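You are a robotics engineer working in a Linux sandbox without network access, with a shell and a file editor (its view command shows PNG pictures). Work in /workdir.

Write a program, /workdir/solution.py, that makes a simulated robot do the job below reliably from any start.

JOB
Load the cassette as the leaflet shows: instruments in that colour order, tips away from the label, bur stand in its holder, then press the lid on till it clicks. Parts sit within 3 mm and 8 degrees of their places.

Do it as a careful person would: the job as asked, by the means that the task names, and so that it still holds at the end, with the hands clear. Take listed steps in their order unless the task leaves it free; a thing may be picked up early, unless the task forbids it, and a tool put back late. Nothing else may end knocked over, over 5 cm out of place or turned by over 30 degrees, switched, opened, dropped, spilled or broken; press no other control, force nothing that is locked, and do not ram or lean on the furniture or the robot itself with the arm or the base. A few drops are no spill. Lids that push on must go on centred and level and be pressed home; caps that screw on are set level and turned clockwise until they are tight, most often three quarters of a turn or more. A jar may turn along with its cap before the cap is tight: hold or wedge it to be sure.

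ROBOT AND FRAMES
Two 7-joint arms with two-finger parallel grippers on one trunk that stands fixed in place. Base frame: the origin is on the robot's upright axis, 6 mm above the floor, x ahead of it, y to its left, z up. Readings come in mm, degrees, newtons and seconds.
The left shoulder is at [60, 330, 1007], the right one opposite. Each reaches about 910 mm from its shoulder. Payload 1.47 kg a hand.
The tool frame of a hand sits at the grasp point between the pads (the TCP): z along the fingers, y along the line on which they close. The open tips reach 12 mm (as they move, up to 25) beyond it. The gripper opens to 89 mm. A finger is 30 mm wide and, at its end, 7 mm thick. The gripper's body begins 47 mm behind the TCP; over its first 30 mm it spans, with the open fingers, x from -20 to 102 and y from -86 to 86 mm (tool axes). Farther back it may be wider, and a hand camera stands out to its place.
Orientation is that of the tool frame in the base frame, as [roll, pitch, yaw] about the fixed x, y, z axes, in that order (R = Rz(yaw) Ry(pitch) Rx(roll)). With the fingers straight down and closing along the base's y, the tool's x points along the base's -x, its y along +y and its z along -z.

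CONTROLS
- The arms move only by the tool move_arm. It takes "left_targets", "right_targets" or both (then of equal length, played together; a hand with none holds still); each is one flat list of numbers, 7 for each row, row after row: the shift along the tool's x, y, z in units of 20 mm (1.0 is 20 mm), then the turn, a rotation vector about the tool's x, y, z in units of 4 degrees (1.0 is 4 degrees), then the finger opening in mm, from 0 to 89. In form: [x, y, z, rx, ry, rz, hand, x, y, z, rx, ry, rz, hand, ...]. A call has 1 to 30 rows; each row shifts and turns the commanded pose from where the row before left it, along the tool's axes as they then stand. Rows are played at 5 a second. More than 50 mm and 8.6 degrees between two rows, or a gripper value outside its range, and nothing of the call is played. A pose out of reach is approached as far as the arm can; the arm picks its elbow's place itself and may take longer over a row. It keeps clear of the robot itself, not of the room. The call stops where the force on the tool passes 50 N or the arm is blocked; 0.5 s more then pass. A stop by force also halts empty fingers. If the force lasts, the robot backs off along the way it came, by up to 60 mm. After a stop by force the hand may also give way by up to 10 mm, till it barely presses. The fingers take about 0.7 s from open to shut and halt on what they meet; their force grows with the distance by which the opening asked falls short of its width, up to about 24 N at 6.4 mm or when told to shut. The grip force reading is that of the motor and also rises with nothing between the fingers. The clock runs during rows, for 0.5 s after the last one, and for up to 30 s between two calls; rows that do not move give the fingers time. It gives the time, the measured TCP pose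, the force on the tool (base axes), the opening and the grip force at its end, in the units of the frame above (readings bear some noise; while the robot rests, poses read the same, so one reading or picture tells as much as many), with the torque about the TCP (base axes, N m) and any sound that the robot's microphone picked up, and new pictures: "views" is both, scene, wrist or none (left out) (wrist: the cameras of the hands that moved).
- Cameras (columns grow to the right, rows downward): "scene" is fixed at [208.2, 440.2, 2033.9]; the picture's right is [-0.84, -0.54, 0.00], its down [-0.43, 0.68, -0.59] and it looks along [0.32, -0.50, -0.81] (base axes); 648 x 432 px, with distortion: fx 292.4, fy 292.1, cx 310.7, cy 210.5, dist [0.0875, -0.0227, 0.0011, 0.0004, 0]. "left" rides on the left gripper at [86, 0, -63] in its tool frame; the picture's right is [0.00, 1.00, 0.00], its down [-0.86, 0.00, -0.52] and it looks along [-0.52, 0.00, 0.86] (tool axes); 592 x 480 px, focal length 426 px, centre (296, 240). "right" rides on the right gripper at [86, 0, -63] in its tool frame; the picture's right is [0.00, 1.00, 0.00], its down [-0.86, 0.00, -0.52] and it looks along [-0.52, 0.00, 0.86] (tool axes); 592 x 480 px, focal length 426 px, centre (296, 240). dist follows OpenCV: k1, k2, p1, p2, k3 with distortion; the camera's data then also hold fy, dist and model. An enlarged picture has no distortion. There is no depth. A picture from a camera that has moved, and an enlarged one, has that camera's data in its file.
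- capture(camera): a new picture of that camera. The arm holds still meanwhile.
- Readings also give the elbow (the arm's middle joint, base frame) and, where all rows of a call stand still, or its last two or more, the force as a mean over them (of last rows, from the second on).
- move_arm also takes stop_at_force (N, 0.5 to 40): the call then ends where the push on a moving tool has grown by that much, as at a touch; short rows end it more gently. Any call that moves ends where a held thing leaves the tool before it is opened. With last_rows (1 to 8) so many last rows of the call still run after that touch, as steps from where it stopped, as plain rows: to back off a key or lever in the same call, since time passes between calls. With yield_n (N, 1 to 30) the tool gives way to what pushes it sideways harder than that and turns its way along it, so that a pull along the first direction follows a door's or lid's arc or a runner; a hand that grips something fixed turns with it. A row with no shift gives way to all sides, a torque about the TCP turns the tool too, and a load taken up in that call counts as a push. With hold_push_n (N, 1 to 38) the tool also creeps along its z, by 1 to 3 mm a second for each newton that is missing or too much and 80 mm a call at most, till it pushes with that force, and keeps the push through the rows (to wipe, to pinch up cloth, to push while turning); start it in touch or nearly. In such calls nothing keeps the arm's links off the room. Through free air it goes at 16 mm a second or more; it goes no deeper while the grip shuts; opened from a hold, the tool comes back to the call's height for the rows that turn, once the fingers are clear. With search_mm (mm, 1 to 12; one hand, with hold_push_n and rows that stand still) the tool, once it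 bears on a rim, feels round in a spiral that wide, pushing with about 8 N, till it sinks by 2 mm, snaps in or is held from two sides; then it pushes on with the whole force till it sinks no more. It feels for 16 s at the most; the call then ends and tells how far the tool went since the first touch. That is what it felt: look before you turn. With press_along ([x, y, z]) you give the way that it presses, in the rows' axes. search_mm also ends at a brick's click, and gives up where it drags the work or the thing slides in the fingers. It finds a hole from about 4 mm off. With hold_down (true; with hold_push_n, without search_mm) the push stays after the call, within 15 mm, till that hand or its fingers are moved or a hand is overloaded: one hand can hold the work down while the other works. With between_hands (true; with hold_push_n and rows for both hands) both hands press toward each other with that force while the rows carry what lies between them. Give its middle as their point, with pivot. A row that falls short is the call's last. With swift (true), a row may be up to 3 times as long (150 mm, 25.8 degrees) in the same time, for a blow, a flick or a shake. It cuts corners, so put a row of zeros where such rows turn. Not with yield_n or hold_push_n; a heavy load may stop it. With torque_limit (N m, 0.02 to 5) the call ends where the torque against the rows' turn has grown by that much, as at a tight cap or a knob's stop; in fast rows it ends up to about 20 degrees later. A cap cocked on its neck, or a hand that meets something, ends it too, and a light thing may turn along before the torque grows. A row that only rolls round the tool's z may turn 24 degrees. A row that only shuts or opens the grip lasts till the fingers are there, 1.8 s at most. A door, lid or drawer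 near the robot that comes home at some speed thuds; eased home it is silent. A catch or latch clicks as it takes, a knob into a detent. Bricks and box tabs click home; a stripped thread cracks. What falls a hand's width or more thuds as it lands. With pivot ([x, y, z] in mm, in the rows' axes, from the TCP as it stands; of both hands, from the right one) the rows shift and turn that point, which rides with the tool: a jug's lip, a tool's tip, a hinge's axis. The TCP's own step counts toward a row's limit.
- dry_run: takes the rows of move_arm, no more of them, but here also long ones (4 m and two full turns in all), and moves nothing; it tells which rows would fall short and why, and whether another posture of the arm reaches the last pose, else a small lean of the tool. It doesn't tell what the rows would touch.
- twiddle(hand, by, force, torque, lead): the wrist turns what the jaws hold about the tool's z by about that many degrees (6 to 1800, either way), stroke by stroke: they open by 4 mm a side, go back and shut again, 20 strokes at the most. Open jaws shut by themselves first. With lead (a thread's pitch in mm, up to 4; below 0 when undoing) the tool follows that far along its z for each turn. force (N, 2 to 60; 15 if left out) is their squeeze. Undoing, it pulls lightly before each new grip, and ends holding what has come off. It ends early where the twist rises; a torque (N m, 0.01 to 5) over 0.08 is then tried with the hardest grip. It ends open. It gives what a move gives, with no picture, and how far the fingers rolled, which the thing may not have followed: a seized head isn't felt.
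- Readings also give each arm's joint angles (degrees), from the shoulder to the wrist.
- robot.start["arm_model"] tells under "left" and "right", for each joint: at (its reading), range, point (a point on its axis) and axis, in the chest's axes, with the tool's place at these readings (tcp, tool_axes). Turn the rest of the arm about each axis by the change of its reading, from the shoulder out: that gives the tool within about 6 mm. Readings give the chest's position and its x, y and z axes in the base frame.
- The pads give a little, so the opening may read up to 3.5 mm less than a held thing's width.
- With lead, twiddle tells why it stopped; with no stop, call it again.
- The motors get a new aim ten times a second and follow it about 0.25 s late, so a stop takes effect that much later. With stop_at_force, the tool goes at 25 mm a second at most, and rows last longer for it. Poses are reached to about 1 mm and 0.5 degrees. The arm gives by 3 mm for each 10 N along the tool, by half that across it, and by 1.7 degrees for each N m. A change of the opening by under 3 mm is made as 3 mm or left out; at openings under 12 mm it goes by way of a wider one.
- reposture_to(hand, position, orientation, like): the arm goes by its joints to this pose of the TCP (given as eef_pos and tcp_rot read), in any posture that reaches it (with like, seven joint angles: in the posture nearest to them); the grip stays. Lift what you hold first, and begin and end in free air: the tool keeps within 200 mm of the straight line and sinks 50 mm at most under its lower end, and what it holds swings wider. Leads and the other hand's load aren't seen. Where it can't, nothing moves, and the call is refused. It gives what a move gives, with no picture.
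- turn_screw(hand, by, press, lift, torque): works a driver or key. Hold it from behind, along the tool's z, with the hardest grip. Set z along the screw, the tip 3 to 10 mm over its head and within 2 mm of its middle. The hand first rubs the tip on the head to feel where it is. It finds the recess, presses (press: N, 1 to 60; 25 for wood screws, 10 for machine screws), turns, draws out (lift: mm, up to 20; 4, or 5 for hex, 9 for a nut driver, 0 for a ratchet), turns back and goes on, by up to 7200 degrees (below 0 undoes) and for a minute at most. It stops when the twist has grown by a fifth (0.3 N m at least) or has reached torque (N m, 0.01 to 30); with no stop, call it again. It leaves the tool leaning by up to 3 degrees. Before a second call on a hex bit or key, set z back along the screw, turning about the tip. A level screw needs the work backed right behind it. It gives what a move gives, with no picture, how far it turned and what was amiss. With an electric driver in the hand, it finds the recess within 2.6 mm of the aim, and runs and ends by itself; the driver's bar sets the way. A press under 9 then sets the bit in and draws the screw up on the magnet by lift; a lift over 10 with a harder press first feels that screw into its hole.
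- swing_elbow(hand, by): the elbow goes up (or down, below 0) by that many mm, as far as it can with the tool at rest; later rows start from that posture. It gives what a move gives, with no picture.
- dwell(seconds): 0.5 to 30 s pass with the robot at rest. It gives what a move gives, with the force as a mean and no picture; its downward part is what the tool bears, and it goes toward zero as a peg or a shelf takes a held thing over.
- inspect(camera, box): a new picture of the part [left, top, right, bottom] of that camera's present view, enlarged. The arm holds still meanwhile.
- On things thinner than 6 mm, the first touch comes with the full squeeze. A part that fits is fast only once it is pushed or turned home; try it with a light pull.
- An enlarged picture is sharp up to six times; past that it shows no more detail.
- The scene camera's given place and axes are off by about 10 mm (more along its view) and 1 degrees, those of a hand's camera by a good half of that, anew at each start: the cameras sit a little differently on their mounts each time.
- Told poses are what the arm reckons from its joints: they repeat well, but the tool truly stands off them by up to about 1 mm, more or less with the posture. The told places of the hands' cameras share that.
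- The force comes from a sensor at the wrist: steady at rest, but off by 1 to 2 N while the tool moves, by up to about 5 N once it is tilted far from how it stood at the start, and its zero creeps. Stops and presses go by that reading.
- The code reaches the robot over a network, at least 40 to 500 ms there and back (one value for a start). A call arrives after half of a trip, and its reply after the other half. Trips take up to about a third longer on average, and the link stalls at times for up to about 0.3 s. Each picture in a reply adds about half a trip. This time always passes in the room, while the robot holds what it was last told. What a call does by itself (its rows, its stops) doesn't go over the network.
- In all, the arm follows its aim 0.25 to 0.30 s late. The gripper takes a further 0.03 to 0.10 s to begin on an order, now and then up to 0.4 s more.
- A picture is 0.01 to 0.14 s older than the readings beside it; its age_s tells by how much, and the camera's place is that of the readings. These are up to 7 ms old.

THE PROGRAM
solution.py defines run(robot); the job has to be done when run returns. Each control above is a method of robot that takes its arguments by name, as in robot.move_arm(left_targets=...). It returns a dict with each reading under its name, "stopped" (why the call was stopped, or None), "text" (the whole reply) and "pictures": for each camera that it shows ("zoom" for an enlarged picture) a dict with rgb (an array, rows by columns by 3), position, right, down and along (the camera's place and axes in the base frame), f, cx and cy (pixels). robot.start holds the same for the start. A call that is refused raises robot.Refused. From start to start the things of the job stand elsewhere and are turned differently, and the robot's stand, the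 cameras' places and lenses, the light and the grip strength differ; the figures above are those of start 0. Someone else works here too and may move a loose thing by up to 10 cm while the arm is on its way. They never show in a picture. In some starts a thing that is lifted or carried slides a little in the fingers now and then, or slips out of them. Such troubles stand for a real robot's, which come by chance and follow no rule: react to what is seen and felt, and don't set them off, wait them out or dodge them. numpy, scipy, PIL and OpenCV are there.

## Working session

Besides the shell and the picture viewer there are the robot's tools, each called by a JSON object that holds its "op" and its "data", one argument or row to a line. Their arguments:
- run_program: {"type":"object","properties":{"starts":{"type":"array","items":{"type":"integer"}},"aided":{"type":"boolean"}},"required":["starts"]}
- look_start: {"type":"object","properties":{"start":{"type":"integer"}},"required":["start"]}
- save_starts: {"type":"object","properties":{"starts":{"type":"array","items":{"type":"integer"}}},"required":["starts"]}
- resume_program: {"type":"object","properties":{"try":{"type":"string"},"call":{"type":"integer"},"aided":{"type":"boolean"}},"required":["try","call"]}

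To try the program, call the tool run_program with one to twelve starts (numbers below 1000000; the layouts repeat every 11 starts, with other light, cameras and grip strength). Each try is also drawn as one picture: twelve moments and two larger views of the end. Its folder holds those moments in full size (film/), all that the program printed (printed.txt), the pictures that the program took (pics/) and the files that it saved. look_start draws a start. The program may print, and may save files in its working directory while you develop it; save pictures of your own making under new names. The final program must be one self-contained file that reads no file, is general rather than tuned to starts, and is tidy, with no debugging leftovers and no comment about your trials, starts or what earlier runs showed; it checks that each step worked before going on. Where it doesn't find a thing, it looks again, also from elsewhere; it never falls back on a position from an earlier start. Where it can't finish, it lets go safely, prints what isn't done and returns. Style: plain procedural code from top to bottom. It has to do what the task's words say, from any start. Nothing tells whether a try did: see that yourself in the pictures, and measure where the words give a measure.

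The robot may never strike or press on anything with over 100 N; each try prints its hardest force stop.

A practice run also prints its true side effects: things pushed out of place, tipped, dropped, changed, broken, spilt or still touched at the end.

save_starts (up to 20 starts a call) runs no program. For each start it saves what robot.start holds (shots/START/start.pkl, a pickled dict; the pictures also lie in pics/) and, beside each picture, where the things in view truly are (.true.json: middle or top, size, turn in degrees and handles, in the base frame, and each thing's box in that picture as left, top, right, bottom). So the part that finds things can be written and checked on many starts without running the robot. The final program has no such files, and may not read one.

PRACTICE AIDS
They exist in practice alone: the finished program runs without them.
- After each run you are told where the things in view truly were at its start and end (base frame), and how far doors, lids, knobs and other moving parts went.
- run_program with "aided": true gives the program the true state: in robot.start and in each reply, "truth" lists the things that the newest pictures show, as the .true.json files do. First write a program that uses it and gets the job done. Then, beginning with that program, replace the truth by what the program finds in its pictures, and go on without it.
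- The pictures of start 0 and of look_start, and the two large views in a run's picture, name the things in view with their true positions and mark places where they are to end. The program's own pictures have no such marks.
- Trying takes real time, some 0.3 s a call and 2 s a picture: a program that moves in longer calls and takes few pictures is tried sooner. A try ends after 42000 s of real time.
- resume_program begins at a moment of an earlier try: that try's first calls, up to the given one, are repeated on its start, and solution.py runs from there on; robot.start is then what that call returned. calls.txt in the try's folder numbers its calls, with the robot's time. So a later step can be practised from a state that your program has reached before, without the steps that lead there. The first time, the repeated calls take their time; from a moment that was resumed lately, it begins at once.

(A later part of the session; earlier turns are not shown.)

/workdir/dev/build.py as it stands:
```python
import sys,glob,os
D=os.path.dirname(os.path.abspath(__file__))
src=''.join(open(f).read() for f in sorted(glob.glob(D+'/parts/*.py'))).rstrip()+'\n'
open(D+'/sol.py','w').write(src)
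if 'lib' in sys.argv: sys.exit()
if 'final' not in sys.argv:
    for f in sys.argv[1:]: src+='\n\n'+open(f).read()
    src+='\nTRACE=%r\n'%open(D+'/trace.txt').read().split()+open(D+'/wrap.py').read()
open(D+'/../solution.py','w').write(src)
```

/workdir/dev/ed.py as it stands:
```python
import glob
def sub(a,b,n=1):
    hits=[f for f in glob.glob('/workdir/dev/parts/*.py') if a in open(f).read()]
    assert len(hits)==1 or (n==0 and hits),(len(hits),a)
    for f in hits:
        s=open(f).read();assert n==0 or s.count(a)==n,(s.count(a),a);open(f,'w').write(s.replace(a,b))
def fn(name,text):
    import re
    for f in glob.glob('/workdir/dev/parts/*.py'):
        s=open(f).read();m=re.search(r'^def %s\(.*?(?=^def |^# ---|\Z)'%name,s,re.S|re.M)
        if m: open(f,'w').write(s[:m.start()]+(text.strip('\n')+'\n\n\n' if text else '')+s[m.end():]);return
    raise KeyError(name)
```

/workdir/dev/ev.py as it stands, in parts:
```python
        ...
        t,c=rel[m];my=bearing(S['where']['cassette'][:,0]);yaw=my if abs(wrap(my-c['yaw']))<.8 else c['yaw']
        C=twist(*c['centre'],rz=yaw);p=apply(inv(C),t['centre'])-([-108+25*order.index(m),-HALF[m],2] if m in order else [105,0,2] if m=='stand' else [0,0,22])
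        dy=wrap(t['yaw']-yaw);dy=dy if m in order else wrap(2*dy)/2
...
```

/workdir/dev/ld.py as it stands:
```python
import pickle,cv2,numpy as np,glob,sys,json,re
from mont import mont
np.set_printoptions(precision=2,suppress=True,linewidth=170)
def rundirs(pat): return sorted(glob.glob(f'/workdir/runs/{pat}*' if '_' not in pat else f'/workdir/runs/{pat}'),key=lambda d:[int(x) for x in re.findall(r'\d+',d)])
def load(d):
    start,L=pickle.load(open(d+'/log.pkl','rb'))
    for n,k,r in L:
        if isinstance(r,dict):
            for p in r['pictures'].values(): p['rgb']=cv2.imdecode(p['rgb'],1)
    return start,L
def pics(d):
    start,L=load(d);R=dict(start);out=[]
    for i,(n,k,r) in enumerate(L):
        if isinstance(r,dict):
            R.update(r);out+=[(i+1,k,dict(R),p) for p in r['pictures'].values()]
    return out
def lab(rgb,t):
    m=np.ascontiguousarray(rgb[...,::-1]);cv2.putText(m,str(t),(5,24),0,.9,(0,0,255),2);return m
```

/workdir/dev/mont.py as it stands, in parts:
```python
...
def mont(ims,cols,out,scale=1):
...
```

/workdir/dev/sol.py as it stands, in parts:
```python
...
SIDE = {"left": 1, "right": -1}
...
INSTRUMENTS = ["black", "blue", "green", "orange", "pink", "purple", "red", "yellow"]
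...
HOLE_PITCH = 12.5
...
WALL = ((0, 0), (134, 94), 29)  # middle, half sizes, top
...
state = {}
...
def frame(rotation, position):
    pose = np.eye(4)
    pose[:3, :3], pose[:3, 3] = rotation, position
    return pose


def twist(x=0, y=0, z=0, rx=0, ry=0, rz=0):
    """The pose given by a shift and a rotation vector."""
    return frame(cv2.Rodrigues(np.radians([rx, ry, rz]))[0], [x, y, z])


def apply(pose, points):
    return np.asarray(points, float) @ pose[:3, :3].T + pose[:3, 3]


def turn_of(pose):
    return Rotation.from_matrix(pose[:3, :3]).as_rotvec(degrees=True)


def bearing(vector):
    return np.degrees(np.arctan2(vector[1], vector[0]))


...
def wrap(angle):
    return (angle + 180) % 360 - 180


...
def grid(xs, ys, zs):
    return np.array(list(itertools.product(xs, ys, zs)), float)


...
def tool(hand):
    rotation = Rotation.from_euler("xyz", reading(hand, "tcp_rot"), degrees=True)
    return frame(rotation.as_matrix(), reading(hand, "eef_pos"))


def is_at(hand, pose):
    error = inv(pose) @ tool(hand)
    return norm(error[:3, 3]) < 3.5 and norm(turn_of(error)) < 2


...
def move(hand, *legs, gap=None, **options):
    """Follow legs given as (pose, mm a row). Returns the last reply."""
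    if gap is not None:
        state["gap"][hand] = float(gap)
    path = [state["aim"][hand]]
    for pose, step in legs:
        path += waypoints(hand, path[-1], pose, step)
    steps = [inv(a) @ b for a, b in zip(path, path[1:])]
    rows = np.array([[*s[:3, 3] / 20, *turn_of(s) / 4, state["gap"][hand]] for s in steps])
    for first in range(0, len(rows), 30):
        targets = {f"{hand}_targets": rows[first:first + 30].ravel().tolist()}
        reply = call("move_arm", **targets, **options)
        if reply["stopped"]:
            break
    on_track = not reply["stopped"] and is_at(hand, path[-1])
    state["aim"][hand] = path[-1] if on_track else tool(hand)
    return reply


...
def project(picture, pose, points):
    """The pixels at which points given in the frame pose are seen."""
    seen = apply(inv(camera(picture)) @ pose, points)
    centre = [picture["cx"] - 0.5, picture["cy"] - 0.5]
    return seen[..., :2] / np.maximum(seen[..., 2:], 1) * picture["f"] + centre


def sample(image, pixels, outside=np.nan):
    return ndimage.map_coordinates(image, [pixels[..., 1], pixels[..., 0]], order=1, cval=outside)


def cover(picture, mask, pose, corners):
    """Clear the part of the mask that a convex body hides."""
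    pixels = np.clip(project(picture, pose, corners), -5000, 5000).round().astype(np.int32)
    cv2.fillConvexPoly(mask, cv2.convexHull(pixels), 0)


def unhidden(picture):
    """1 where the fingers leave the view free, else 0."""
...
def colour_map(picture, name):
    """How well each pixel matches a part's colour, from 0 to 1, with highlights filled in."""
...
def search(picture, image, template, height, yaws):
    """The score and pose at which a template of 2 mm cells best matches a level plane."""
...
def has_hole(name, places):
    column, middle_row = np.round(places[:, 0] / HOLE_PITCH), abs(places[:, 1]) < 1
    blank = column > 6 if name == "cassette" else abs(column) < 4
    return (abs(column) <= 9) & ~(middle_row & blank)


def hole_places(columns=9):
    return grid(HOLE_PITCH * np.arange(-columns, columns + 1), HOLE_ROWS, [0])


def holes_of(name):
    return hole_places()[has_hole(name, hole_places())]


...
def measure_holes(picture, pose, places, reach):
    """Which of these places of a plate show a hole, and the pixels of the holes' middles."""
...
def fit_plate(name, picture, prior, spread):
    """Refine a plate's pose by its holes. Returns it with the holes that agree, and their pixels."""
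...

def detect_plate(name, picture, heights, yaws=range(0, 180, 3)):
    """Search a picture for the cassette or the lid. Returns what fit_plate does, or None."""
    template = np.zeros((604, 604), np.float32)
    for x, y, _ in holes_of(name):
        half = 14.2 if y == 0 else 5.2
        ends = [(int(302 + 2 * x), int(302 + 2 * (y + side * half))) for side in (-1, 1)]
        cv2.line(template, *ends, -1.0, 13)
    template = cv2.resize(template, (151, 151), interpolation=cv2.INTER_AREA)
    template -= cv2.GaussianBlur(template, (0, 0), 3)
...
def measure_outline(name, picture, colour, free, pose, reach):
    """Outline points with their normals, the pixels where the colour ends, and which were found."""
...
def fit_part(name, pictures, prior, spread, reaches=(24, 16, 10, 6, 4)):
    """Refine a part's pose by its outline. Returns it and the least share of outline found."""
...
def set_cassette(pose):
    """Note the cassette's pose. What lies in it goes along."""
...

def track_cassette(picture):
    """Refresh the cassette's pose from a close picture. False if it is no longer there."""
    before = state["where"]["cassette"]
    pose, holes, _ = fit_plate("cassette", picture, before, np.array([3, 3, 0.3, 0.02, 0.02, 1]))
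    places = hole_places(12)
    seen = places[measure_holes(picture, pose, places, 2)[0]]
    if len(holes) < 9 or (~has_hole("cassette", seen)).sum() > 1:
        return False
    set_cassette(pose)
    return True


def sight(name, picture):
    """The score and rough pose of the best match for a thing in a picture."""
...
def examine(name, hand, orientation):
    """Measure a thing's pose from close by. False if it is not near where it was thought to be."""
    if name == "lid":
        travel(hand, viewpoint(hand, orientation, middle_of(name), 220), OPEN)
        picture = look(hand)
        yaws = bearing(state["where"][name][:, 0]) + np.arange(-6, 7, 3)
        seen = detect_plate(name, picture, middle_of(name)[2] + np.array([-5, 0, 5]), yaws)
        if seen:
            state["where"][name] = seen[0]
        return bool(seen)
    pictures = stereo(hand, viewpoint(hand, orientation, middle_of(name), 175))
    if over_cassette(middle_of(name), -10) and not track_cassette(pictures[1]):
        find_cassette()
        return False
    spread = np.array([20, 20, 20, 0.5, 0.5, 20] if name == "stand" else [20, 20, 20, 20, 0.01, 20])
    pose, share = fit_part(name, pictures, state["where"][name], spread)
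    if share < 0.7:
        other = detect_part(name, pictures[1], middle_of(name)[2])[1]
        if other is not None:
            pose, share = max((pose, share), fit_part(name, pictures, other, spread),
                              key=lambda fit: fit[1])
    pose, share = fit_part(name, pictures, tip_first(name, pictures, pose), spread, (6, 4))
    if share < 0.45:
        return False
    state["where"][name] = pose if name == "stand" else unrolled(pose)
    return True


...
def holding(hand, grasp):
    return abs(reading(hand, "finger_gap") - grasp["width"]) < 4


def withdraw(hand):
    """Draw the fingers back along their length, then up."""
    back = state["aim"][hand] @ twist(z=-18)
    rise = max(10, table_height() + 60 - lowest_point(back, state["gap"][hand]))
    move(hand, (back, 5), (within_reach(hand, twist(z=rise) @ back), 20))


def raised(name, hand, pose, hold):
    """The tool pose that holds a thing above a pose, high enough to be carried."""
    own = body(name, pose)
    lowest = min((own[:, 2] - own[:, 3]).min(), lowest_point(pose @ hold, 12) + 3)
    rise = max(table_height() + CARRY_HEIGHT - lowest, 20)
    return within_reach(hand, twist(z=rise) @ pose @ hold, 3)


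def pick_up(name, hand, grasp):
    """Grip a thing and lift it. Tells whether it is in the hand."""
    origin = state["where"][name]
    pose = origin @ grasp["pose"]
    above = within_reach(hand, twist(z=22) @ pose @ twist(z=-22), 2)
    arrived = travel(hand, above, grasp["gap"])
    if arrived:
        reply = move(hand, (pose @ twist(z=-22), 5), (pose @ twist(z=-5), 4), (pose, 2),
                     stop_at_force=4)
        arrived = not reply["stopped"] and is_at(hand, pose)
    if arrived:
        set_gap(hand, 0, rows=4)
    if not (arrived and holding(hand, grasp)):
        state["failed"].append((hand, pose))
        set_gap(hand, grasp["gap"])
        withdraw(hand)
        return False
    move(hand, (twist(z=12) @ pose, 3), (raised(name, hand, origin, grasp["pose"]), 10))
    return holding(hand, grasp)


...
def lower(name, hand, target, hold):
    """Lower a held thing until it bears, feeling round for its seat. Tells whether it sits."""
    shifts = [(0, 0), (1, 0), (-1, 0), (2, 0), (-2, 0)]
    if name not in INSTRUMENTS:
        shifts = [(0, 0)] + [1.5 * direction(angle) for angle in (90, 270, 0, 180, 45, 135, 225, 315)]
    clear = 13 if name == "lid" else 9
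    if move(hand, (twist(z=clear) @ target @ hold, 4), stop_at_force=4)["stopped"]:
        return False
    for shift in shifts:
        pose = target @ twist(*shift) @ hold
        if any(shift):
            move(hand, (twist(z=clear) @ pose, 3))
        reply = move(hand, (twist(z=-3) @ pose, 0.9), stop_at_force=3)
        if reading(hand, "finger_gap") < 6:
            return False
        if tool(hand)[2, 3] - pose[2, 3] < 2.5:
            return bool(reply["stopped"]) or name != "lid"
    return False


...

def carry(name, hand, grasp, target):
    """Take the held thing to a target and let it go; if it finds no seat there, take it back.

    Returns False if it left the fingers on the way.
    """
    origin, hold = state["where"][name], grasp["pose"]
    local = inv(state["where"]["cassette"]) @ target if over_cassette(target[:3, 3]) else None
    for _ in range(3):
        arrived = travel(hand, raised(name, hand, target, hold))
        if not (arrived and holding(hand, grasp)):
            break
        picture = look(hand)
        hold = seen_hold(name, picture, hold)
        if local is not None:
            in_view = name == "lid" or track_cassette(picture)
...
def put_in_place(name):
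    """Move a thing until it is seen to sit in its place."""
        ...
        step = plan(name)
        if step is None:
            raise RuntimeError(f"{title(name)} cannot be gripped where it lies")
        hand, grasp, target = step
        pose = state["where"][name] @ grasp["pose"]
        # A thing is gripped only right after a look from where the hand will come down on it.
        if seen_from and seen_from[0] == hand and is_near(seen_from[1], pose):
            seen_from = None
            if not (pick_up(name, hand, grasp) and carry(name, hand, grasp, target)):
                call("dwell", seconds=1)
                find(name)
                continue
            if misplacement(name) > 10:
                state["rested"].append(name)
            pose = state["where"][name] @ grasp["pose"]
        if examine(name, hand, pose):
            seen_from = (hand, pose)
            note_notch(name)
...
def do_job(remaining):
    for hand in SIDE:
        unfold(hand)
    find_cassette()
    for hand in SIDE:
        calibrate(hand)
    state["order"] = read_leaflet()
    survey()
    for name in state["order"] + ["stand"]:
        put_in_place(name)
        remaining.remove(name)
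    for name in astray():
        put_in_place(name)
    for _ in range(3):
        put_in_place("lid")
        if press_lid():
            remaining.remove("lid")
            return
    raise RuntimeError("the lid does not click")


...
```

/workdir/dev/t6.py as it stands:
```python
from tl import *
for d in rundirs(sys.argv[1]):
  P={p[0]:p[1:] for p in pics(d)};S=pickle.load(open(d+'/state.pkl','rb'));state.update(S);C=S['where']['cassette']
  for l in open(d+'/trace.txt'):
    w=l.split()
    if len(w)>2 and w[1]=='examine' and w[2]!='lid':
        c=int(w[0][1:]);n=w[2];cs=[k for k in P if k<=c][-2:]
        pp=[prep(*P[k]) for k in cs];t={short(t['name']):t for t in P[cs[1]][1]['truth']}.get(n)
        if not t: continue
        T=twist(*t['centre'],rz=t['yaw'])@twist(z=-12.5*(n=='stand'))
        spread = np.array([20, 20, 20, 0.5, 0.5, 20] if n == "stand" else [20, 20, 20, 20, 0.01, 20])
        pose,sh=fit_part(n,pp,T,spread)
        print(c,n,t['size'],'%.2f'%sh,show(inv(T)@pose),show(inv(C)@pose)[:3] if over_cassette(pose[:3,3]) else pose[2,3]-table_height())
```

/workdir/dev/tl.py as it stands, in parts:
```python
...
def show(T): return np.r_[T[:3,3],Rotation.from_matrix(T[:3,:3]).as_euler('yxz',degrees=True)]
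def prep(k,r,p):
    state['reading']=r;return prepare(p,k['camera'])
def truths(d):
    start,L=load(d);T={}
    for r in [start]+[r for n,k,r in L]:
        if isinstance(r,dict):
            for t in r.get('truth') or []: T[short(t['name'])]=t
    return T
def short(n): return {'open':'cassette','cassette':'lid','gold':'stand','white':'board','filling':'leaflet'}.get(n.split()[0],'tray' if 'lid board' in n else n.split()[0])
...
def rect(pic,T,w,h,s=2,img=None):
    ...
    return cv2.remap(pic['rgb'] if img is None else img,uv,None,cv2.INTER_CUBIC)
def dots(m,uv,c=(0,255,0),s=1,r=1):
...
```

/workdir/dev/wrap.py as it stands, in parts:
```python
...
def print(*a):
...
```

```bash
cd /workdir/dev; python3 - <<'E'
from ed import *
sub('''    on_track = not reply["stopped"] and is_at(hand, path[-1])
    state["aim"][hand] = path[-1] if on_track else tool(hand)
    return reply
''','''    # Rows are relative and their sum drifts, so the aim is drawn toward the measured pose.
    error = inv(tool(hand)) @ path[-1]
    trust = 0.4 if is_at(hand, path[-1]) and not reply["stopped"] else 0
    state["aim"][hand] = tool(hand) @ twist(*trust * np.r_[error[:3, 3], turn_of(error)])
    return reply
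''')
fn('detect_plate','''
def end_wall_shows(picture, pose):
    """Whether the bright top edge of a cassette's end wall is seen where this pose puts it."""
    xs, ys = WALL[1][0] + np.linspace(-3.5, 4.5, 17), np.linspace(-88, 88, 40)
    strip = sample(picture["grey"], project(picture, pose, grid(xs, ys, [WALL[2]]))).reshape(17, 40)
    ridge = strip[4:-4] - np.maximum(strip[:-8], strip[8:])
    return (np.nan_to_num(ridge) > 10).sum(1).max() >= 15


def identify_plate(picture, pose):
    """The hole pattern repeats. Lists what it may belong to, as (doubt, name, pose), best first."""
    places = hole_places(16)
    seen = places[measure_holes(picture, pose, places, 2)[0]]
    known = state["where"].get("cassette")
    options = []
    for name, turn in (("lid", 0), ("cassette", 0), ("cassette", 180)):
        for column in range(-6, 7):
            shift = twist(column * HOLE_PITCH, rz=turn)
            doubt, shifted = (~has_hole(name, apply(inv(shift), seen))).sum(), pose @ shift
            if name == "cassette":
                walls = sum(end_wall_shows(picture, shifted @ twist(rz=end)) for end in (0, 180))
                turned_round = known is not None and known[:, 0] @ shifted[:, 0] < 0
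                doubt += 1.5 - 3 * walls + 2 * turned_round
            options.append((doubt, name, shifted))
    return sorted(options, key=lambda option: option[0])


def detect_plate(name, picture, heights, yaws=range(0, 180, 3)):
    """Search a picture for the cassette or the lid. Returns what fit_plate does, or None."""
    template = np.zeros((604, 604), np.float32)
    for x, y, _ in holes_of(name):
        half = 14.2 if y == 0 else 5.2
        ends = [(int(302 + 2 * x), int(302 + 2 * (y + side * half))) for side in (-1, 1)]
        cv2.line(template, *ends, -1.0, 13)
    template = cv2.resize(template, (151, 151), interpolation=cv2.INTER_AREA)
    template -= cv2.GaussianBlur(template, (0, 0), 3)
    detail = picture["grey"] - cv2.GaussianBlur(picture["grey"], (0, 0), 7)
    detail /= np.sqrt(cv2.GaussianBlur(detail ** 2, (0, 0), 9)) + 5
    spread = np.array([30, 30, 30, 2, 2, 10] if name == "cassette" else [30, 30, 30, 10, 10, 10])
    for _ in range(2):
        pose = max((search(picture, detail, template, z, yaws) for z in heights),
                   key=lambda match: match[0])[1]
        pose = fit_plate(name, picture, pose, spread)[0]
        first, second = identify_plate(picture, pose)[:2]
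        if first[1] == name and second[0] - first[0] >= 1.5:
            seen = fit_plate(name, picture, first[2], spread)
            if len(seen[1]) >= 28:
                return seen
        cover(picture, detail, pose, grid([-135, 135], [-95, 95], [0]))
    return None
''')
fn('track_cassette','''
def track_cassette(picture):
    """Refresh the cassette's pose from a close picture. False if it is no longer there."""
    before = state["where"]["cassette"]
    pose, holes, _ = fit_plate("cassette", picture, before, np.array([3, 3, 0.3, 0.02, 0.02, 1]))
    if len(holes) < 8 or norm(apply(pose, holes) - apply(before, holes), axis=1).mean() > 2.5:
        return False
    places = hole_places(12)
    if (~has_hole("cassette", places[measure_holes(picture, pose, places, 2)[0]])).sum() > 3:
        return False
    set_cassette(pose)
    return True
''')
sub("[20, 20, 20, 0.5, 0.5, 20] if","[20, 20, 20, 0.02, 0.02, 20] if")
sub('''    """Grip a thing and lift it. Tells whether it is in the hand."""''','''    """Grip a thing and lift it. Returns the tool's pose in its frame, or None if it isn't held."""''')
sub('''        withdraw(hand)
        return False
    move(hand, (twist(z=12) @ pose, 3), (raised(name, hand, origin, grasp["pose"]), 10))
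    return holding(hand, grasp)
''','''        withdraw(hand)
        return None
    # The pads centre the thing between them; any other error of the tool stays in the hold.
    error = inv(pose) @ tool(hand)
    hold = grasp["pose"] @ twist(error[0, 3], 0, error[2, 3], ry=turn_of(error)[1])
    move(hand, (twist(z=12) @ pose, 3), (raised(name, hand, origin, hold), 10))
    return hold if holding(hand, grasp) else None
''')
sub('def carry(name, hand, grasp, target):','def carry(name, hand, grasp, hold, target):')
sub('''    origin, hold = state["where"][name], grasp["pose"]
''','''    origin = state["where"][name]
''')
sub('''            if not (pick_up(name, hand, grasp) and carry(name, hand, grasp, target)):
''','''            hold = pick_up(name, hand, grasp)
            if hold is None or not carry(name, hand, grasp, hold, target):
''')
sub("reply = move(hand, (twist(z=-3) @ pose, 0.9), stop_at_force=3)","reply = move(hand, (twist(z=-3) @ pose, 0.9), stop_at_force=3 if name in INSTRUMENTS else 6)")
sub('''        reply = move(hand, (pose @ twist(z=-22), 5), (pose @ twist(z=-5), 4), (pose, 2),
                     stop_at_force=4)
        arrived = not reply["stopped"] and is_at(hand, pose)
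''','''        arrived = not (move(hand, (pose @ twist(z=-22), 5), (pose @ twist(z=-14), 4),
                            stop_at_force=4)["stopped"]
                       or move(hand, (pose, 2.5), stop_at_force=4)["stopped"]) and is_at(hand, pose)
''')
sub('''        put_in_place("lid")
''','''        state["clicked"] = False
        put_in_place("lid")
''')
E
sed -i 's/\[105,0,2\]/[104,0,2.5]/' ev.py
cat > t5.py <<'E'
from tl import *
d=rundirs('009')[0]
P=pics(d);S=pickle.load(open(d+'/state.pkl','rb'));state.update(S);C=S['where']['cassette']
for c,k,r,p in P:
    if k['camera']=='scene' or 'box' in k or c<264: continue
    pic=prep(k,r,p);s=detect_plate('cassette',pic,np.arange(700,810,12))
    print(c,s and (len(s[1]),show(inv(C)@s[0])))
state['mount']={h:np.eye(4) for h in SIDE};state['where']={}
for d in rundirs('008'):
  T=truths(d);o=d[-2:]
  for c,k,r,p in pics(d):
    if k['camera']=='scene' or 'box' in k: continue
    pic=prep(k,r,p)
    for n in('cassette','lid'):
      s=detect_plate(n,pic,np.arange(730,780,12))
      if s: o+=' %d%s(%d %.0f %.0f)'%(c,n[0],len(s[1]),norm(s[0][:2,3]-T[n]['centre'][:2]),wrap((bearing(s[0][:,0])-T[n]['yaw'])*(1+(n=='lid'))))
  print(o)
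E
python3 t5.py
```

```text
265 (49, array([ 0.01, -0.13, -0.04, -0.04,  0.02, -0.  ]))
267 (48, array([ 0.25, -0.08,  0.08, -0.14, -0.05, -0.02]))
269 (47, array([ 0.39, -0.2 ,  0.06, -0.03,  0.  , -0.01]))
271 None
273 (43, array([ 0.3 , -0.2 ,  0.21,  0.04, -0.05, -0.01]))
275 (51, array([-0.05, -0.38,  0.22, -0.04, -0.15,  0.  ]))
277 (45, array([ 0.16, -0.4 ,  0.07,  0.14, -0.31, -0.01]))
280 None
282 None
284 None
287 None
290 None
t0 6c(92 4 -0) 11l(88 5 -0)
t1 6c(89 10 0) 11c(87 4 -0) 11l(71 6 -0)
t3 6c(91 3 0) 6l(72 4 0) 11l(88 3 0)
t4 6c(91 3 1) 6l(88 1 1) 11l(86 5 -1)
t5 6c(92 4 0) 11l(88 4 -0)
t6 6c(91 5 1) 11l(88 6 -0)
t7 6c(92 1 0) 6l(65 4 2) 11l(87 9 1)
t8 6c(92 7 -0) 6l(44 8 -1) 11l(88 3 -1)
t9 6c(92 2 0) 6l(66 2 1) 11l(88 6 2)
10 4c(61 3 0) 6c(92 4 0) 6l(88 4 -1) 11l(85 7 -1)
13 6c(92 3 1) 11l(88 5 -1)
```

```bash
cd /workdir/dev; cat > t5.py <<'E'
from tl import *
d=rundirs('009')[0]
P=pics(d);S=pickle.load(open(d+'/state.pkl','rb'));state.update(S);C=S['where']['cassette']
f=sol.identify_plate
def g(pic,pose):
    r=f(pic,pose);print(show(inv(C)@pose),[(a,b,show(inv(C)@c)[[0,5]]) for a,b,c in r[:3]]);return r
sol.identify_plate=g
for c,k,r,p in P:
    if c not in(271,): continue
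    pic=prep(k,r,p);s=detect_plate('cassette',pic,np.arange(700,810,12))
    print(c,s and (len(s[1]),show(inv(C)@s[0])));cv2.imwrite('/tmp/a.png',lab(pic['rgb'],c))
    s=detect_plate('cassette',pic,[754])
E
python3 t5.py; python3 build.py
```

```text
[   0.18   -0.55   -0.2     0.     -0.14 -179.98] [(np.float64(-2.5), 'cassette', array([0.18, 0.02])), (np.float64(-1.5), 'cassette', array([   0.18, -179.98])), (np.float64(2.5), 'cassette', array([12.68,  0.02]))]
[-193.98  -95.79   16.45   -2.39   -1.06  -73.2 ] [(np.int64(0), 'lid', array([-215.7,  -73.2])), (np.int64(0), 'lid', array([-212.08,  -73.2 ])), (np.int64(0), 'lid', array([-208.46,  -73.2 ]))]
271 None
[   0.18   -0.55   -0.2     0.     -0.14 -179.98] [(np.float64(-2.5), 'cassette', array([0.18, 0.02])), (np.float64(-1.5), 'cassette', array([   0.18, -179.98])), (np.float64(2.5), 'cassette', array([12.68,  0.02]))]
[-192.41 -122.22   10.86    0.13    0.64  -74.94] [(np.int64(0), 'lid', array([-211.9 ,  -74.94])), (np.int64(0), 'lid', array([-208.65,  -74.94])), (np.int64(0), 'lid', array([-205.4 ,  -74.94]))]
```

```bash
cd /workdir/dev; sed -i 's/+ 2 \* turned_round/+ 3 * turned_round/' parts/30_plates.py; python3 build.py
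```

```text
(no output)
```

{"op": "run_program", "data": {
  "starts": [0,2],
  "aided": true
}}

```text
start 0: the program ran to its end; ended at 261 s after 123 calls; force stops 0; side effects: none; picture: runs/011_start0/film.png
truly, at the start (base frame, mm): open instrument cassette middle [686.0, 114.0, 751.0], turned 8.0 degrees; blue mouth mirror middle [707.0, -199.0, 754.0], turned -178.0 degrees; yellow dental probe middle [614.0, -203.0, 754.0], turned 2.0 degrees; green gum probe middle [769.0, -197.0, 754.0], turned -178.0 degrees; orange spoon excavator middle [552.0, -205.0, 754.0], turned -178.0 degrees; red filling plugger middle [645.0, -204.0, 754.0], turned 2.0 degrees; purple ball burnisher middle [738.0, -200.0, 754.0], turned 2.0 degrees; pink hand scaler middle [583.0, -205.0, 754.0], turned -178.0 degrees; black cement spatula middle [676.0, -201.0, 754.0], turned -178.0 degrees; gold bur stand middle [909.0, -173.0, 747.0], turned 30.0 degrees; cassette lid middle [661.0, 386.0, 753.0], turned 4.0 degrees; white instrument board middle [685.0, -200.0, 745.0], turned -88.0 degrees
truly, at the end (base frame, mm): open instrument cassette middle [686.0, 114.0, 751.0], turned 8.0 degrees; blue mouth mirror middle [578.0, 99.0, 753.0], turned 8.0 degrees; yellow dental probe middle [604.0, 103.0, 753.0], turned 7.0 degrees; green gum probe middle [629.0, 106.0, 753.0], turned 8.0 degrees; orange spoon excavator middle [603.0, -32.0, 741.0], turned -86.0 degrees; red filling plugger middle [645.0, -204.0, 754.0], turned 2.0 degrees; purple ball burnisher middle [738.0, -200.0, 754.0], turned 2.0 degrees; pink hand scaler middle [583.0, -205.0, 754.0], turned -178.0 degrees; black cement spatula middle [676.0, -201.0, 754.0],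 turned -178.0 degrees; gold bur stand middle [909.0, -173.0, 747.0], turned 30.0 degrees; cassette lid middle [661.0, 386.0, 753.0], turned 4.0 degrees; blue lid board middle [661.0, 386.0, 739.0], turned -86.0 degrees; teal t-shirt middle [778.0, 804.0, 737.0], its own corners (two of the hem, then the upper outer ends) [[533.0, 602.0, 736.0], [504.0, 965.0, 737.0], [883.0, 1088.0, 737.0], [926.0, 540.0, 737.0]], the middle of its top edge [1001.0, 822.0, 736.0], 100% lying open
Stopped: the orange instrument cannot be gripped where it lies. Not done: the black instrument, the orange instrument, the pink instrument, the purple instrument, the red instrument, the bur stand, the lid.
END t 260.6 calls 123 cpu 29

start 2: the program ran to its end; ended at 597 s after 366 calls; force stops 0; side effects: none; picture: runs/011_start2/film.png
truly, at the start (base frame, mm): open instrument cassette middle [689.0, 23.0, 763.0], turned -95.0 degrees; blue mouth mirror middle [729.0, -255.0, 765.0], turned -180.0 degrees; yellow dental probe middle [636.0, -255.0, 765.0], turned 0.0 degrees; green gum probe middle [791.0, -255.0, 765.0], turned -180.0 degrees; orange spoon excavator middle [574.0, -254.0, 766.0], turned -180.0 degrees; red filling plugger middle [667.0, -257.0, 766.0], turned 0.0 degrees; purple ball burnisher middle [760.0, -257.0, 766.0], turned 0.0 degrees; pink hand scaler middle [605.0, -255.0, 766.0], turned -180.0 degrees; black cement spatula middle [698.0, -255.0, 766.0], turned -180.0 degrees; gold bur stand middle [835.0, -255.0, 762.0], turned 0.0 degrees; cassette lid middle [691.0, 328.0, 765.0], turned 16.0 degrees; blue lid board middle [691.0, 328.0, 751.0], turned -74.0 degrees; white instrument board middle [707.0, -255.0, 756.0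], turned -90.0 degrees
truly, at the end (base frame, mm): open instrument cassette middle [689.0, 24.0, 763.0], turned -95.0 degrees; blue mouth mirror middle [700.0, 132.0, 764.0], turned -95.0 degrees; yellow dental probe middle [697.0, 106.0, 765.0], turned -96.0 degrees; green gum probe middle [696.0, 82.0, 764.0], turned -95.0 degrees; orange spoon excavator middle [693.0, 57.0, 765.0], turned -95.0 degrees; red filling plugger middle [689.0, 32.0, 765.0], turned 85.0 degrees; purple ball burnisher middle [687.0, 7.0, 765.0], turned -95.0 degrees; pink hand scaler middle [687.0, -18.0, 765.0], turned -95.0 degrees; black cement spatula middle [685.0, -43.0, 765.0], turned -95.0 degrees; gold bur stand middle [835.0, -255.0, 762.0], turned 0.0 degrees; cassette lid middle [691.0, 328.0, 765.0], turned 16.0 degrees; teal t-shirt middle [785.0, 742.0, 748.0], its own corners (two of the hem, then the upper outer ends) [[543.0, 536.0, 748.0], [509.0, 900.0, 749.0], [886.0, 1027.0, 749.0], [937.0, 481.0, 749.0]], the middle of its top edge [1008.0, 763.0, 748.0], 100% lying open; blue lid board middle [691.0, 328.0, 751.0], turned -74.0 degrees; white instrument board middle [707.0, -255.0, 756.0], turned -90.0 degrees
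Stopped: the black instrument does not come to sit in its place. Not done: the black instrument, the bur stand, the lid.
END t 597.0 calls 366 cpu 41
```

```bash
cd /workdir/dev; python3 ev.py 011
```

```text
011_start0 blu(-1.0,0.4,0;-0,0) yel(0.3,1.2,0;-1,0) gre(0.4,0.6,0;-0,0) ora(-69.7,-131.4,-12;-94,0)!! red(-77.4,-307.1,1;-6,0)!! pur(-9.7,-316.2,1;-6,0)!! pin(-188.9,-300.8,1;174,0)!! bla(-121.3,-310.0,1;174,0)!! sta(76.4,-315.5,-6;22,0)!! lid(13.6,272.8,-20;-4,0)!! #116DROP | END t 260.6 calls 123 cpu 29
011_start2 blu(-0.6,1.0,-1;0,0) yel(0.6,0.9,0;-1,0) gre(-0.4,2.1,-1;0,0) ora(-0.2,2.5,0;0,0) red(0.0,1.3,0;-180,0)!! pur(0.1,1.6,0;0,0) pin(0.0,2.4,0;0,0) bla(0.1,2.7,0;0,0)!! sta(160.4,171.0,-4;-85,0)!! lid(-302.9,-25.9,-20;-69,0)!! #74DROP #147DROP | END t 597.0 calls 366 cpu 41
```

```bash
cd /workdir/dev; tail -16 ../runs/011_start0/trace.txt | cut -c1-190; grep -v "track_cassette  -> True\|seen_hold\|STOP stopped in row.*force on\|lower.*True\|carry.*True" ../runs/011_start2/trace.txt | awk '{n=substr($1,2)+0} (n>60&&n<100)||(n>135&&n<180)||(n>215&&n<275)' | sed 's/, width.*cost/ cost/; s/ \[0\..s\]//'| cut -c1-150
```

```text
#101 misplacement green -> 0.86 [0.0s]
#105  track_cassette  -> True [0.0s]
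#105 examine green right -> True [0.2s]
#105 misplacement green -> 0.62 [0.0s]
#105 plan orange -> (left, {pose:<1.9 -68.0 21.9 180.0 -5.0 -90.0>, width:12, gap:17.50, cost:8.59, exact:True}, <653.7 108.5 753.8 0.0 0.0 8.1>) [6.2s]
#110 examine orange left -> True [0.2s]
#110 misplacement orange -> 313.95 [0.0s]
#110 plan orange -> (left, {pose:<5.2 -0.0 19.3 180.0 -15.0 -90.0>, width:12, gap:17.50, cost:1.71, exact:True}, <653.7 108.5 753.8 0.0 0.0 8.1>) [0.0s]
#115 pick_up orange left -> <5.3 -0.2 19.6 -179.6 -15.0 -90.0> [0.0s]
#116 t=239 move_arm STOP stopped in row 18 (left hand): the held thing left the tool; HEARD None
#117 carry orange left -> False [0.0s]
#121  sight orange -> (0.93, <603.9 -33.6 733.7 0.0 -1.0 -86.5>) [0.5s]
#121 find orange -> None [0.5s]
#121 plan orange -> None [5.5s]
Stopped: the orange instrument cannot be gripped where it lies. Not done: the black instrument, the orange instrument, the pink instrument, the purple instrument, the red instrument, the bur
END t 260.6 calls 123 cpu 29
#64 examine blue right -> True
#64 misplacement blue -> 0.43
#64 plan yellow -> (right, {pose:<5.5 -0.4 20.7 -174.0 -15.0 -90.0> cost:2.78, exact:True}, <696.9 105.5 764.6 0.0 0.0 -95.3>)
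#68 examine yellow right -> True
#68 misplacement yellow -> 257.54
#68 plan yellow -> (right, {pose:<5.0 -0.4 18.8 -174.0 -15.0 -90.0> cost:1.34, exact:True}, <696.9 105.5 764.6 0.0 0.0 -95.3>)
#73 pick_up yellow right -> <5.2 -1.0 19.3 -173.8 -15.0 -90.0>
#74 t=152 move_arm STOP stopped in row 17 (right hand): the held thing left the tool HEARD None
#75 carry yellow right -> False
#79  sight yellow -> (0.89, <687.3 76.4 759.4 -0.0 0.9 -107.0>)
#79 find yellow -> None
#79 plan yellow -> (left, {pose:<3.9 -0.8 22.2 -168.0 -10.0 -90.0> cost:3.91, exact:True}, <696.9 105.5 764.6 0.0 0.0 -95.3>)
#83 examine yellow left -> True
#83 misplacement yellow -> 22.50
#83 plan yellow -> (left, {pose:<3.9 -0.8 22.2 -168.0 -10.0 -90.0> cost:3.91, exact:True}, <697.6 105.5 765.7 0.0 0.0 -95.4>)
#88 pick_up yellow left -> <4.0 -1.1 22.7 -168.1 -10.0 -90.0>
#94 misplacement yellow -> 0.69
#98 examine yellow left -> True
#98 misplacement yellow -> 0.70
#98 plan green -> (right, {pose:<5.2 -0.0 19.3 180.0 -15.0 -90.0> cost:1.71, exact:True}, <695.1 80.6 765.8 0.0 0.0 -95.5>)
#137 examine orange right -> True
#137 misplacement orange -> 0.64
#137 plan red -> (right, {pose:<3.5 -0.0 19.7 180.0 -10.0 -90.0> cost:1.07, exact:True}, <689.6 31.4 764.3 0.0 0.0 -95.3>)
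#141 examine red right -> True
#141 misplacement red -> 201.98
#141 plan red -> (right, {pose:<3.5 -0.0 19.7 180.0 -10.0 -90.0> cost:1.07, exact:True}, <689.6 31.4 764.3 0.0 0.0 -95.3>)
#146 pick_up red right -> <3.6 -0.2 20.4 -179.9 -10.0 -90.0>
#147 t=269 move_arm STOP stopped in row 9 (right hand): the held thing left the tool; HEARD None
#148 carry red right -> False
#151  sight red -> (0.90, <702.0 -168.7 754.9 -0.0 -0.7 -66.2>)
#151 find red -> None
#151 plan red -> (right, {pose:<1.9 -52.0 21.9 180.0 -5.0 -90.0> cost:7.79, exact:True}, <689.6 31.4 764.3 0.0 0.0 -95.3>)
#155 examine red right -> True
#155 misplacement red -> 141.36
#155 plan red -> (right, {pose:<1.9 -52.0 21.9 180.0 -5.0 -90.0> cost:7.79, exact:True}, <689.6 31.4 764.3 0.0 0.0 -95.3>)
#160 pick_up red right -> <2.0 -51.8 22.7 -179.7 -5.0 -90.0>
#166 misplacement red -> 0.54
#170 examine red right -> True
#170 misplacement red -> 0.93
#170 plan purple -> (right, {pose:<-0.0 0.0 14.0 180.0 0.0 -90.0> cost:0.00, exact:True}, <685.0 -18.9 764.4 0.0 0.0 -95.3>)
#174 examine purple right -> True
#174 misplacement purple -> 202.09
#174 plan purple -> (right, {pose:<-0.0 0.0 16.0 180.0 0.0 -90.0> cost:0.00, exact:True}, <685.0 -18.9 764.4 0.0 0.0 -95.3>)
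#179 pick_up purple right -> <-0.0 -0.5 16.6 -179.9 0.0 -90.0>
#219 misplacement pink -> 1.38
#223 examine pink right -> True
#223 misplacement pink -> 1.71
#223 plan black -> (right, {pose:<5.2 -0.0 19.3 180.0 -15.0 -90.0> cost:1.71, exact:True}, <682.6 -43.7 764.3 0.0 0.0 -95.3>)
#227 examine black right -> True
#227 misplacement black -> 154.69
#227 plan black -> (right, {pose:<5.2 -0.0 19.3 180.0 -15.0 -90.0> cost:1.71, exact:True}, <682.6 -43.7 764.3 0.0 0.0 -95.3>)
#232 pick_up black right -> <5.2 -0.3 19.4 -180.0 -15.0 -90.0>
#238 misplacement black -> 0.84
#242 examine black right -> True
#242 misplacement black -> 3.17
#242 plan black -> (right, {pose:<5.2 -0.0 19.3 180.0 -15.0 -90.0> cost:1.71, exact:True}, <682.5 -43.5 764.5 0.0 0.0 -95.3>)
#247 pick_up black right -> <5.2 -0.0 19.6 180.0 -15.0 -90.0>
#259  lower black right -> False
#271  lower black right -> False
```

```bash
cd /workdir/dev; python3 t6.py 011_start2 | head -24; cat > t9.py <<'E'
from tl import *
# in-hand pose from truth at the look above the target
for d in rundirs(sys.argv[1]):
  P={p[0]:p[1:] for p in pics(d)}
  for l in open(d+'/trace.txt'):
    w=l.split()
    if len(w)>2 and w[1]=='seen_hold':
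        c=int(w[0][1:]);n=w[2];k,r,p=P[c];state['reading']=r;t={short(t['name']):t for t in r['truth']}.get(n)
        if not t: continue
        E=tool(k['camera'])@inv(H);e=apply(inv(E),t['centre'])
        print(d[-2:],c,n,e,'tilt',t['tilt'],'yaw %.0f'%wrap(t['yaw']-bearing(E[:,0])),t.get('foot_top_z'))
    if len(w)>2 and w[1]=='pick_up' and '<' in l:
        v=np.array(re.search('<(.*)> ',l).group(1).split(),float);H=frame(Rotation.from_euler('yxz',v[3:],degrees=True).as_matrix(),v[:3])
E
python3 t9.py 011
```

```text
49 blue [20.0, 14.0, 167.0] 0.96 [ 0.75  0.46  0.74 -0.    0.26  0.01] 20.00718913094329
64 blue [20.0, 14.0, 167.0] 0.95 [ 0.06 -0.79  0.75  0.    0.3  -0.53] [-107.68    0.43   14.02]
68 yellow [12.0, 13.0, 167.0] 0.97 [-0.91 -1.01  0.3  -0.    0.04  0.12] 19.56510738755287
83 yellow [12.0, 13.0, 167.0] 0.91 [-0.06  0.11  1.92 -0.77  9.34  9.44] [-53.61  -8.72  20.18]
98 yellow [12.0, 13.0, 167.0] 0.91 [-0.2  -0.26  0.98 -0.    0.27  0.06] [-81.78   0.37  15.24]
103 green [12.0, 13.0, 167.0] 0.96 [ 0.71  0.11  0.09 -0.    0.15  0.05] 19.353234861261058
118 green [12.0, 13.0, 167.0] 0.83 [-0.08 -1.21  0.16  0.    0.11 -0.28] [-57.66   0.62  13.43]
122 orange [12.0, 12.0, 165.0] 0.97 [ 0.72  1.05 -0.71 -0.    0.2   0.12] 19.550783505945788
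137 orange [12.0, 12.0, 165.0] 0.89 [-0.08 -0.47 -1.05 -0.    0.05  0.48] [-32.5    0.66  13.22]
141 red [12.0, 12.0, 164.0] 0.97 [-0.88  0.84 -0.44 -0.    0.11  0.12] 19.825038446613235
155 red [12.0, 12.0, 164.0] 0.76 [-1.34 23.17 -1.5   0.05 -2.39  2.44] 12.7604705331172
170 red [12.0, 12.0, 164.0] 0.77 [-0.63 20.55  0.36  0.    0.17 -0.29] [ -7.43 -21.19  14.62]
174 purple [12.0, 12.0, 164.0] 0.96 [-1.03  0.91 -0.87 -0.    0.09  0.17] 19.39745892577787
189 purple [12.0, 12.0, 164.0] 0.91 [ 0.27  1.45  0.15 -0.    0.34  0.29] [42.29  1.4  14.42]
204 purple [12.0, 12.0, 164.0] 0.91 [ 0.27  1.07 -0.01  0.    0.39 -0.52] [18.19  0.82 14.25]
208 pink [12.0, 12.0, 167.0] 0.94 [ 0.13  0.39 -0.13  0.    0.32 -0.42] 20.129524931852302
223 pink [12.0, 12.0, 167.0] 0.88 [ 0.48 -0.54  0.27  0.    0.54 -0.61] [43.3   1.51 14.53]
227 black [12.0, 12.0, 167.0] 0.79 [ 0.28 -0.59 -0.15  0.    0.47 -0.56] 20.11414447260495
242 black [12.0, 12.0, 167.0] 0.49 [ 0.91  0.43  3.44 -0.    2.23  0.11] [68.9   1.76 17.7 ]
296 black [12.0, 12.0, 167.0] 0.41 [ 1.87  0.11  4.14  0.02  2.78 -0.74] [68.76  2.37 18.4 ]
302 black [12.0, 12.0, 167.0] 0.39 [ 1.49  0.54  3.95  0.01  2.79 -0.38] [68.38  2.8  18.22]
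308 black [12.0, 12.0, 167.0] 0.33 [ 1.77  0.92  5.9   0.02  3.53 -0.58] [68.66  3.18 20.16]
314 black [12.0, 12.0, 167.0] 0.35 [ 1.95  0.85  5.69  0.02  3.45 -0.61] [68.85  3.12 19.95]
320 black [12.0, 12.0, 167.0] 0.40 [ 1.6   0.82  4.32  0.01  2.52 -0.41] [68.5   3.08 18.58]
t0 57 blue [-0.    1.41 -1.2 ] tilt 90 yaw -0 [781.0, 795.0]
t0 76 yellow [0.11 1.63 0.49] tilt 90 yaw -0 [781.0, 796.0]
t0 97 green [-0.4   1.36  0.41] tilt 90 yaw 0 [783.0, 796.0]
t2 56 blue [-0.17  1.02 -0.61] tilt 90 yaw -0 [792.0, 808.0]
t2 90 yellow [-0.1  -0.55 -1.11] tilt 90 yaw -0 [789.0, 808.0]
t2 110 green [ 0.17 -0.12  0.  ] tilt 90 yaw -0 [795.0, 808.0]
t2 129 orange [-0.12  0.23  1.29] tilt 89 yaw -1 [793.0, 808.0]
t2 162 red [-0.69 -0.69  0.29] tilt 90 yaw -180 [792.0, 809.0]
t2 181 purple [ 0.03 -0.02  0.5 ] tilt 90 yaw 0 [794.0, 806.0]
t2 196 purple [-0.82 -0.51  0.21] tilt 90 yaw 0 [792.0, 805.0]
t2 215 pink [0.04 0.37 0.39] tilt 90 yaw 0 [794.0, 807.0]
t2 234 black [-0.17  0.8   0.7 ] tilt 90 yaw 1 [794.0, 806.0]
t2 249 black [-1.19  0.12 -2.41] tilt 92 yaw 1 [787.0, 806.0]
t2 261 black [-1.77 -0.36 -3.88] tilt 91 yaw 0 [787.0, 805.0]
t2 273 black [-1.4  -0.05 -3.53] tilt 91 yaw 0 [788.0, 804.0]
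```

```bash
cd /workdir/dev; cat > vf.py <<'E'
"view fit: run name calls..."
from tl import *
d=rundirs(sys.argv[1])[0];n=sys.argv[2]
P={p[0]:p[1:] for p in pics(d)};S=pickle.load(open(d+'/state.pkl','rb'));state.update(S);C=S['where']['cassette']
ims=[]
for c in map(int,sys.argv[3:]):
        cs=[k for k in P if k<=c][-2:]
        pp=[prep(*P[k]) for k in cs];t={short(t['name']):t for t in P[cs[1]][1]['truth']}.get(n)
        T=twist(*t['centre'],rz=t['yaw'])@twist(z=-12.5*(n=='stand'))
        spread = np.array([20, 20, 20, 0.02, 0.02, 20] if n == "stand" else [20, 20, 20, 20, 0.01, 20])
        pose,sh=fit_part(n,pp,T,spread)
        print(c,'%.2f'%sh,show(inv(T)@pose))
        for p in pp:
            cm=colour_map(p,n)
            pts,nr,px,f=measure_outline(n,p,cm,unhidden(p),pose,4)
            m=lab(p['rgb'],c)
            dots(m,project(p,pose,pts),(255,0,0));dots(m,px[f],(0,0,255));ims+=[m,(cm*255).astype('u1')]
mont(ims,2,'/tmp/a.png')
E
python3 vf.py 011_start2 black 308
```

```text
308 0.33 [ 1.77  0.92  5.9   0.02  3.53 -0.58]
```

View /tmp/a.png

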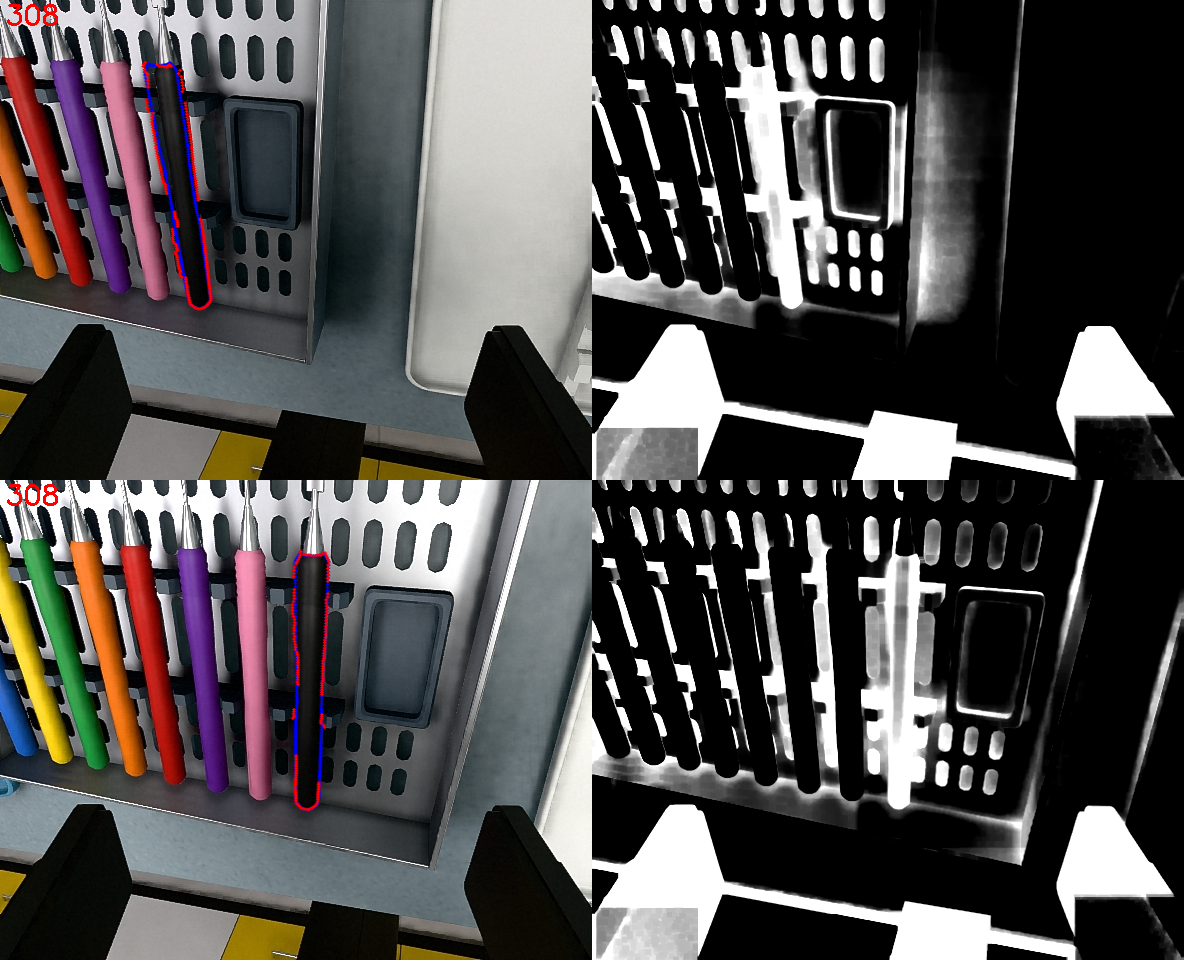

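```bash
cd /workdir/dev; cat > t5.py <<'E'
from tl import *
ims=[]
for run,cs in (('011_start2',(306,308,240)),('009_start3',(201,203,265))):
  d=rundirs(run)[0];P={p[0]:p[1:] for p in pics(d)};S=pickle.load(open(d+'/state.pkl','rb'));state.update(S)
  for c in cs:
    p=prep(*P[c]);t={short(t['name']):t for t in P[c][1]['truth']}['black'];T=twist(*t['centre'],rz=t['yaw'])
    m=rect(p,T,20,90,5).astype('f4');ims.append(lab((255*(m/255)**.4).astype('u1'),c))
    print(c,m[600:680].mean(0)[55:146:5].round().astype(int).T)
mont(ims,6,'/tmp/a.png')
E
python3 t5.py
```

```text
306 [[12 12 14 12 16 21 20 19 19 15 10  5  3  2  1  0 10 75 65]
 [23 24 22 12 14 19 19 19 18 16 11  6  4  2  2  1 12 78 68]
 [27 26 25 13 15 19 19 18 17 14  9  4  3  2  1  1 14 82 72]]
308 [[17 15 14 13 12 13 18 20 19 18 15  8  5  3  2  0 29  5 14]
 [15 12 11  9  8 11 17 20 18 18 15  9  6  4  2  1 34 10 20]
 [18 15 13 11  9 12 18 19 17 16 13  8  4  3  1  1 34 12 23]]
240 [[ 31  12  20  19  23  25  23  22  20  16  10   6   4   3   1   1  17  93  82]
 [ 42  22  21  15  21  24  22  22  20  16  11   7   5   3   2   2  19  95  85]
 [ 46  25  23  16  22  24  21  20  18  15   9   5   4   2   1   1  21 100  88]]
201 [[ 44  22  33  35  44  46  37  31  26  18  11   6   4   2   1   1  28 169 140]
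 [ 58  32  33  33  45  48  37  32  27  19  12   7   5   3   2   2  32 178 149]
 [ 70  42  42  41  52  54  45  39  34  26  19  14  10   8   6   5  37 190 162]]
203 [[17 21 23 20 15 21 32 33 25 19 13  9  6  3  2  1 50 11 20]
 [13 15 19 17 13 21 34 35 26 20 15 10  7  4  3  2 56 20 28]
 [24 27 30 26 20 28 40 41 33 26 21 17 13  9  8  7 64 28 37]]
265 [[ 90  49  10   5  21  16  26  46  58  52  59  59  38  22  12  17  73  64  59]
 [ 95  52  11   5  14  11  24  46  59  53  61  60  39  22  12  21  81  74  68]
 [102  57  13   7  22  19  32  52  65  59  67  65  45  28  18  27  89  83  76]]
```

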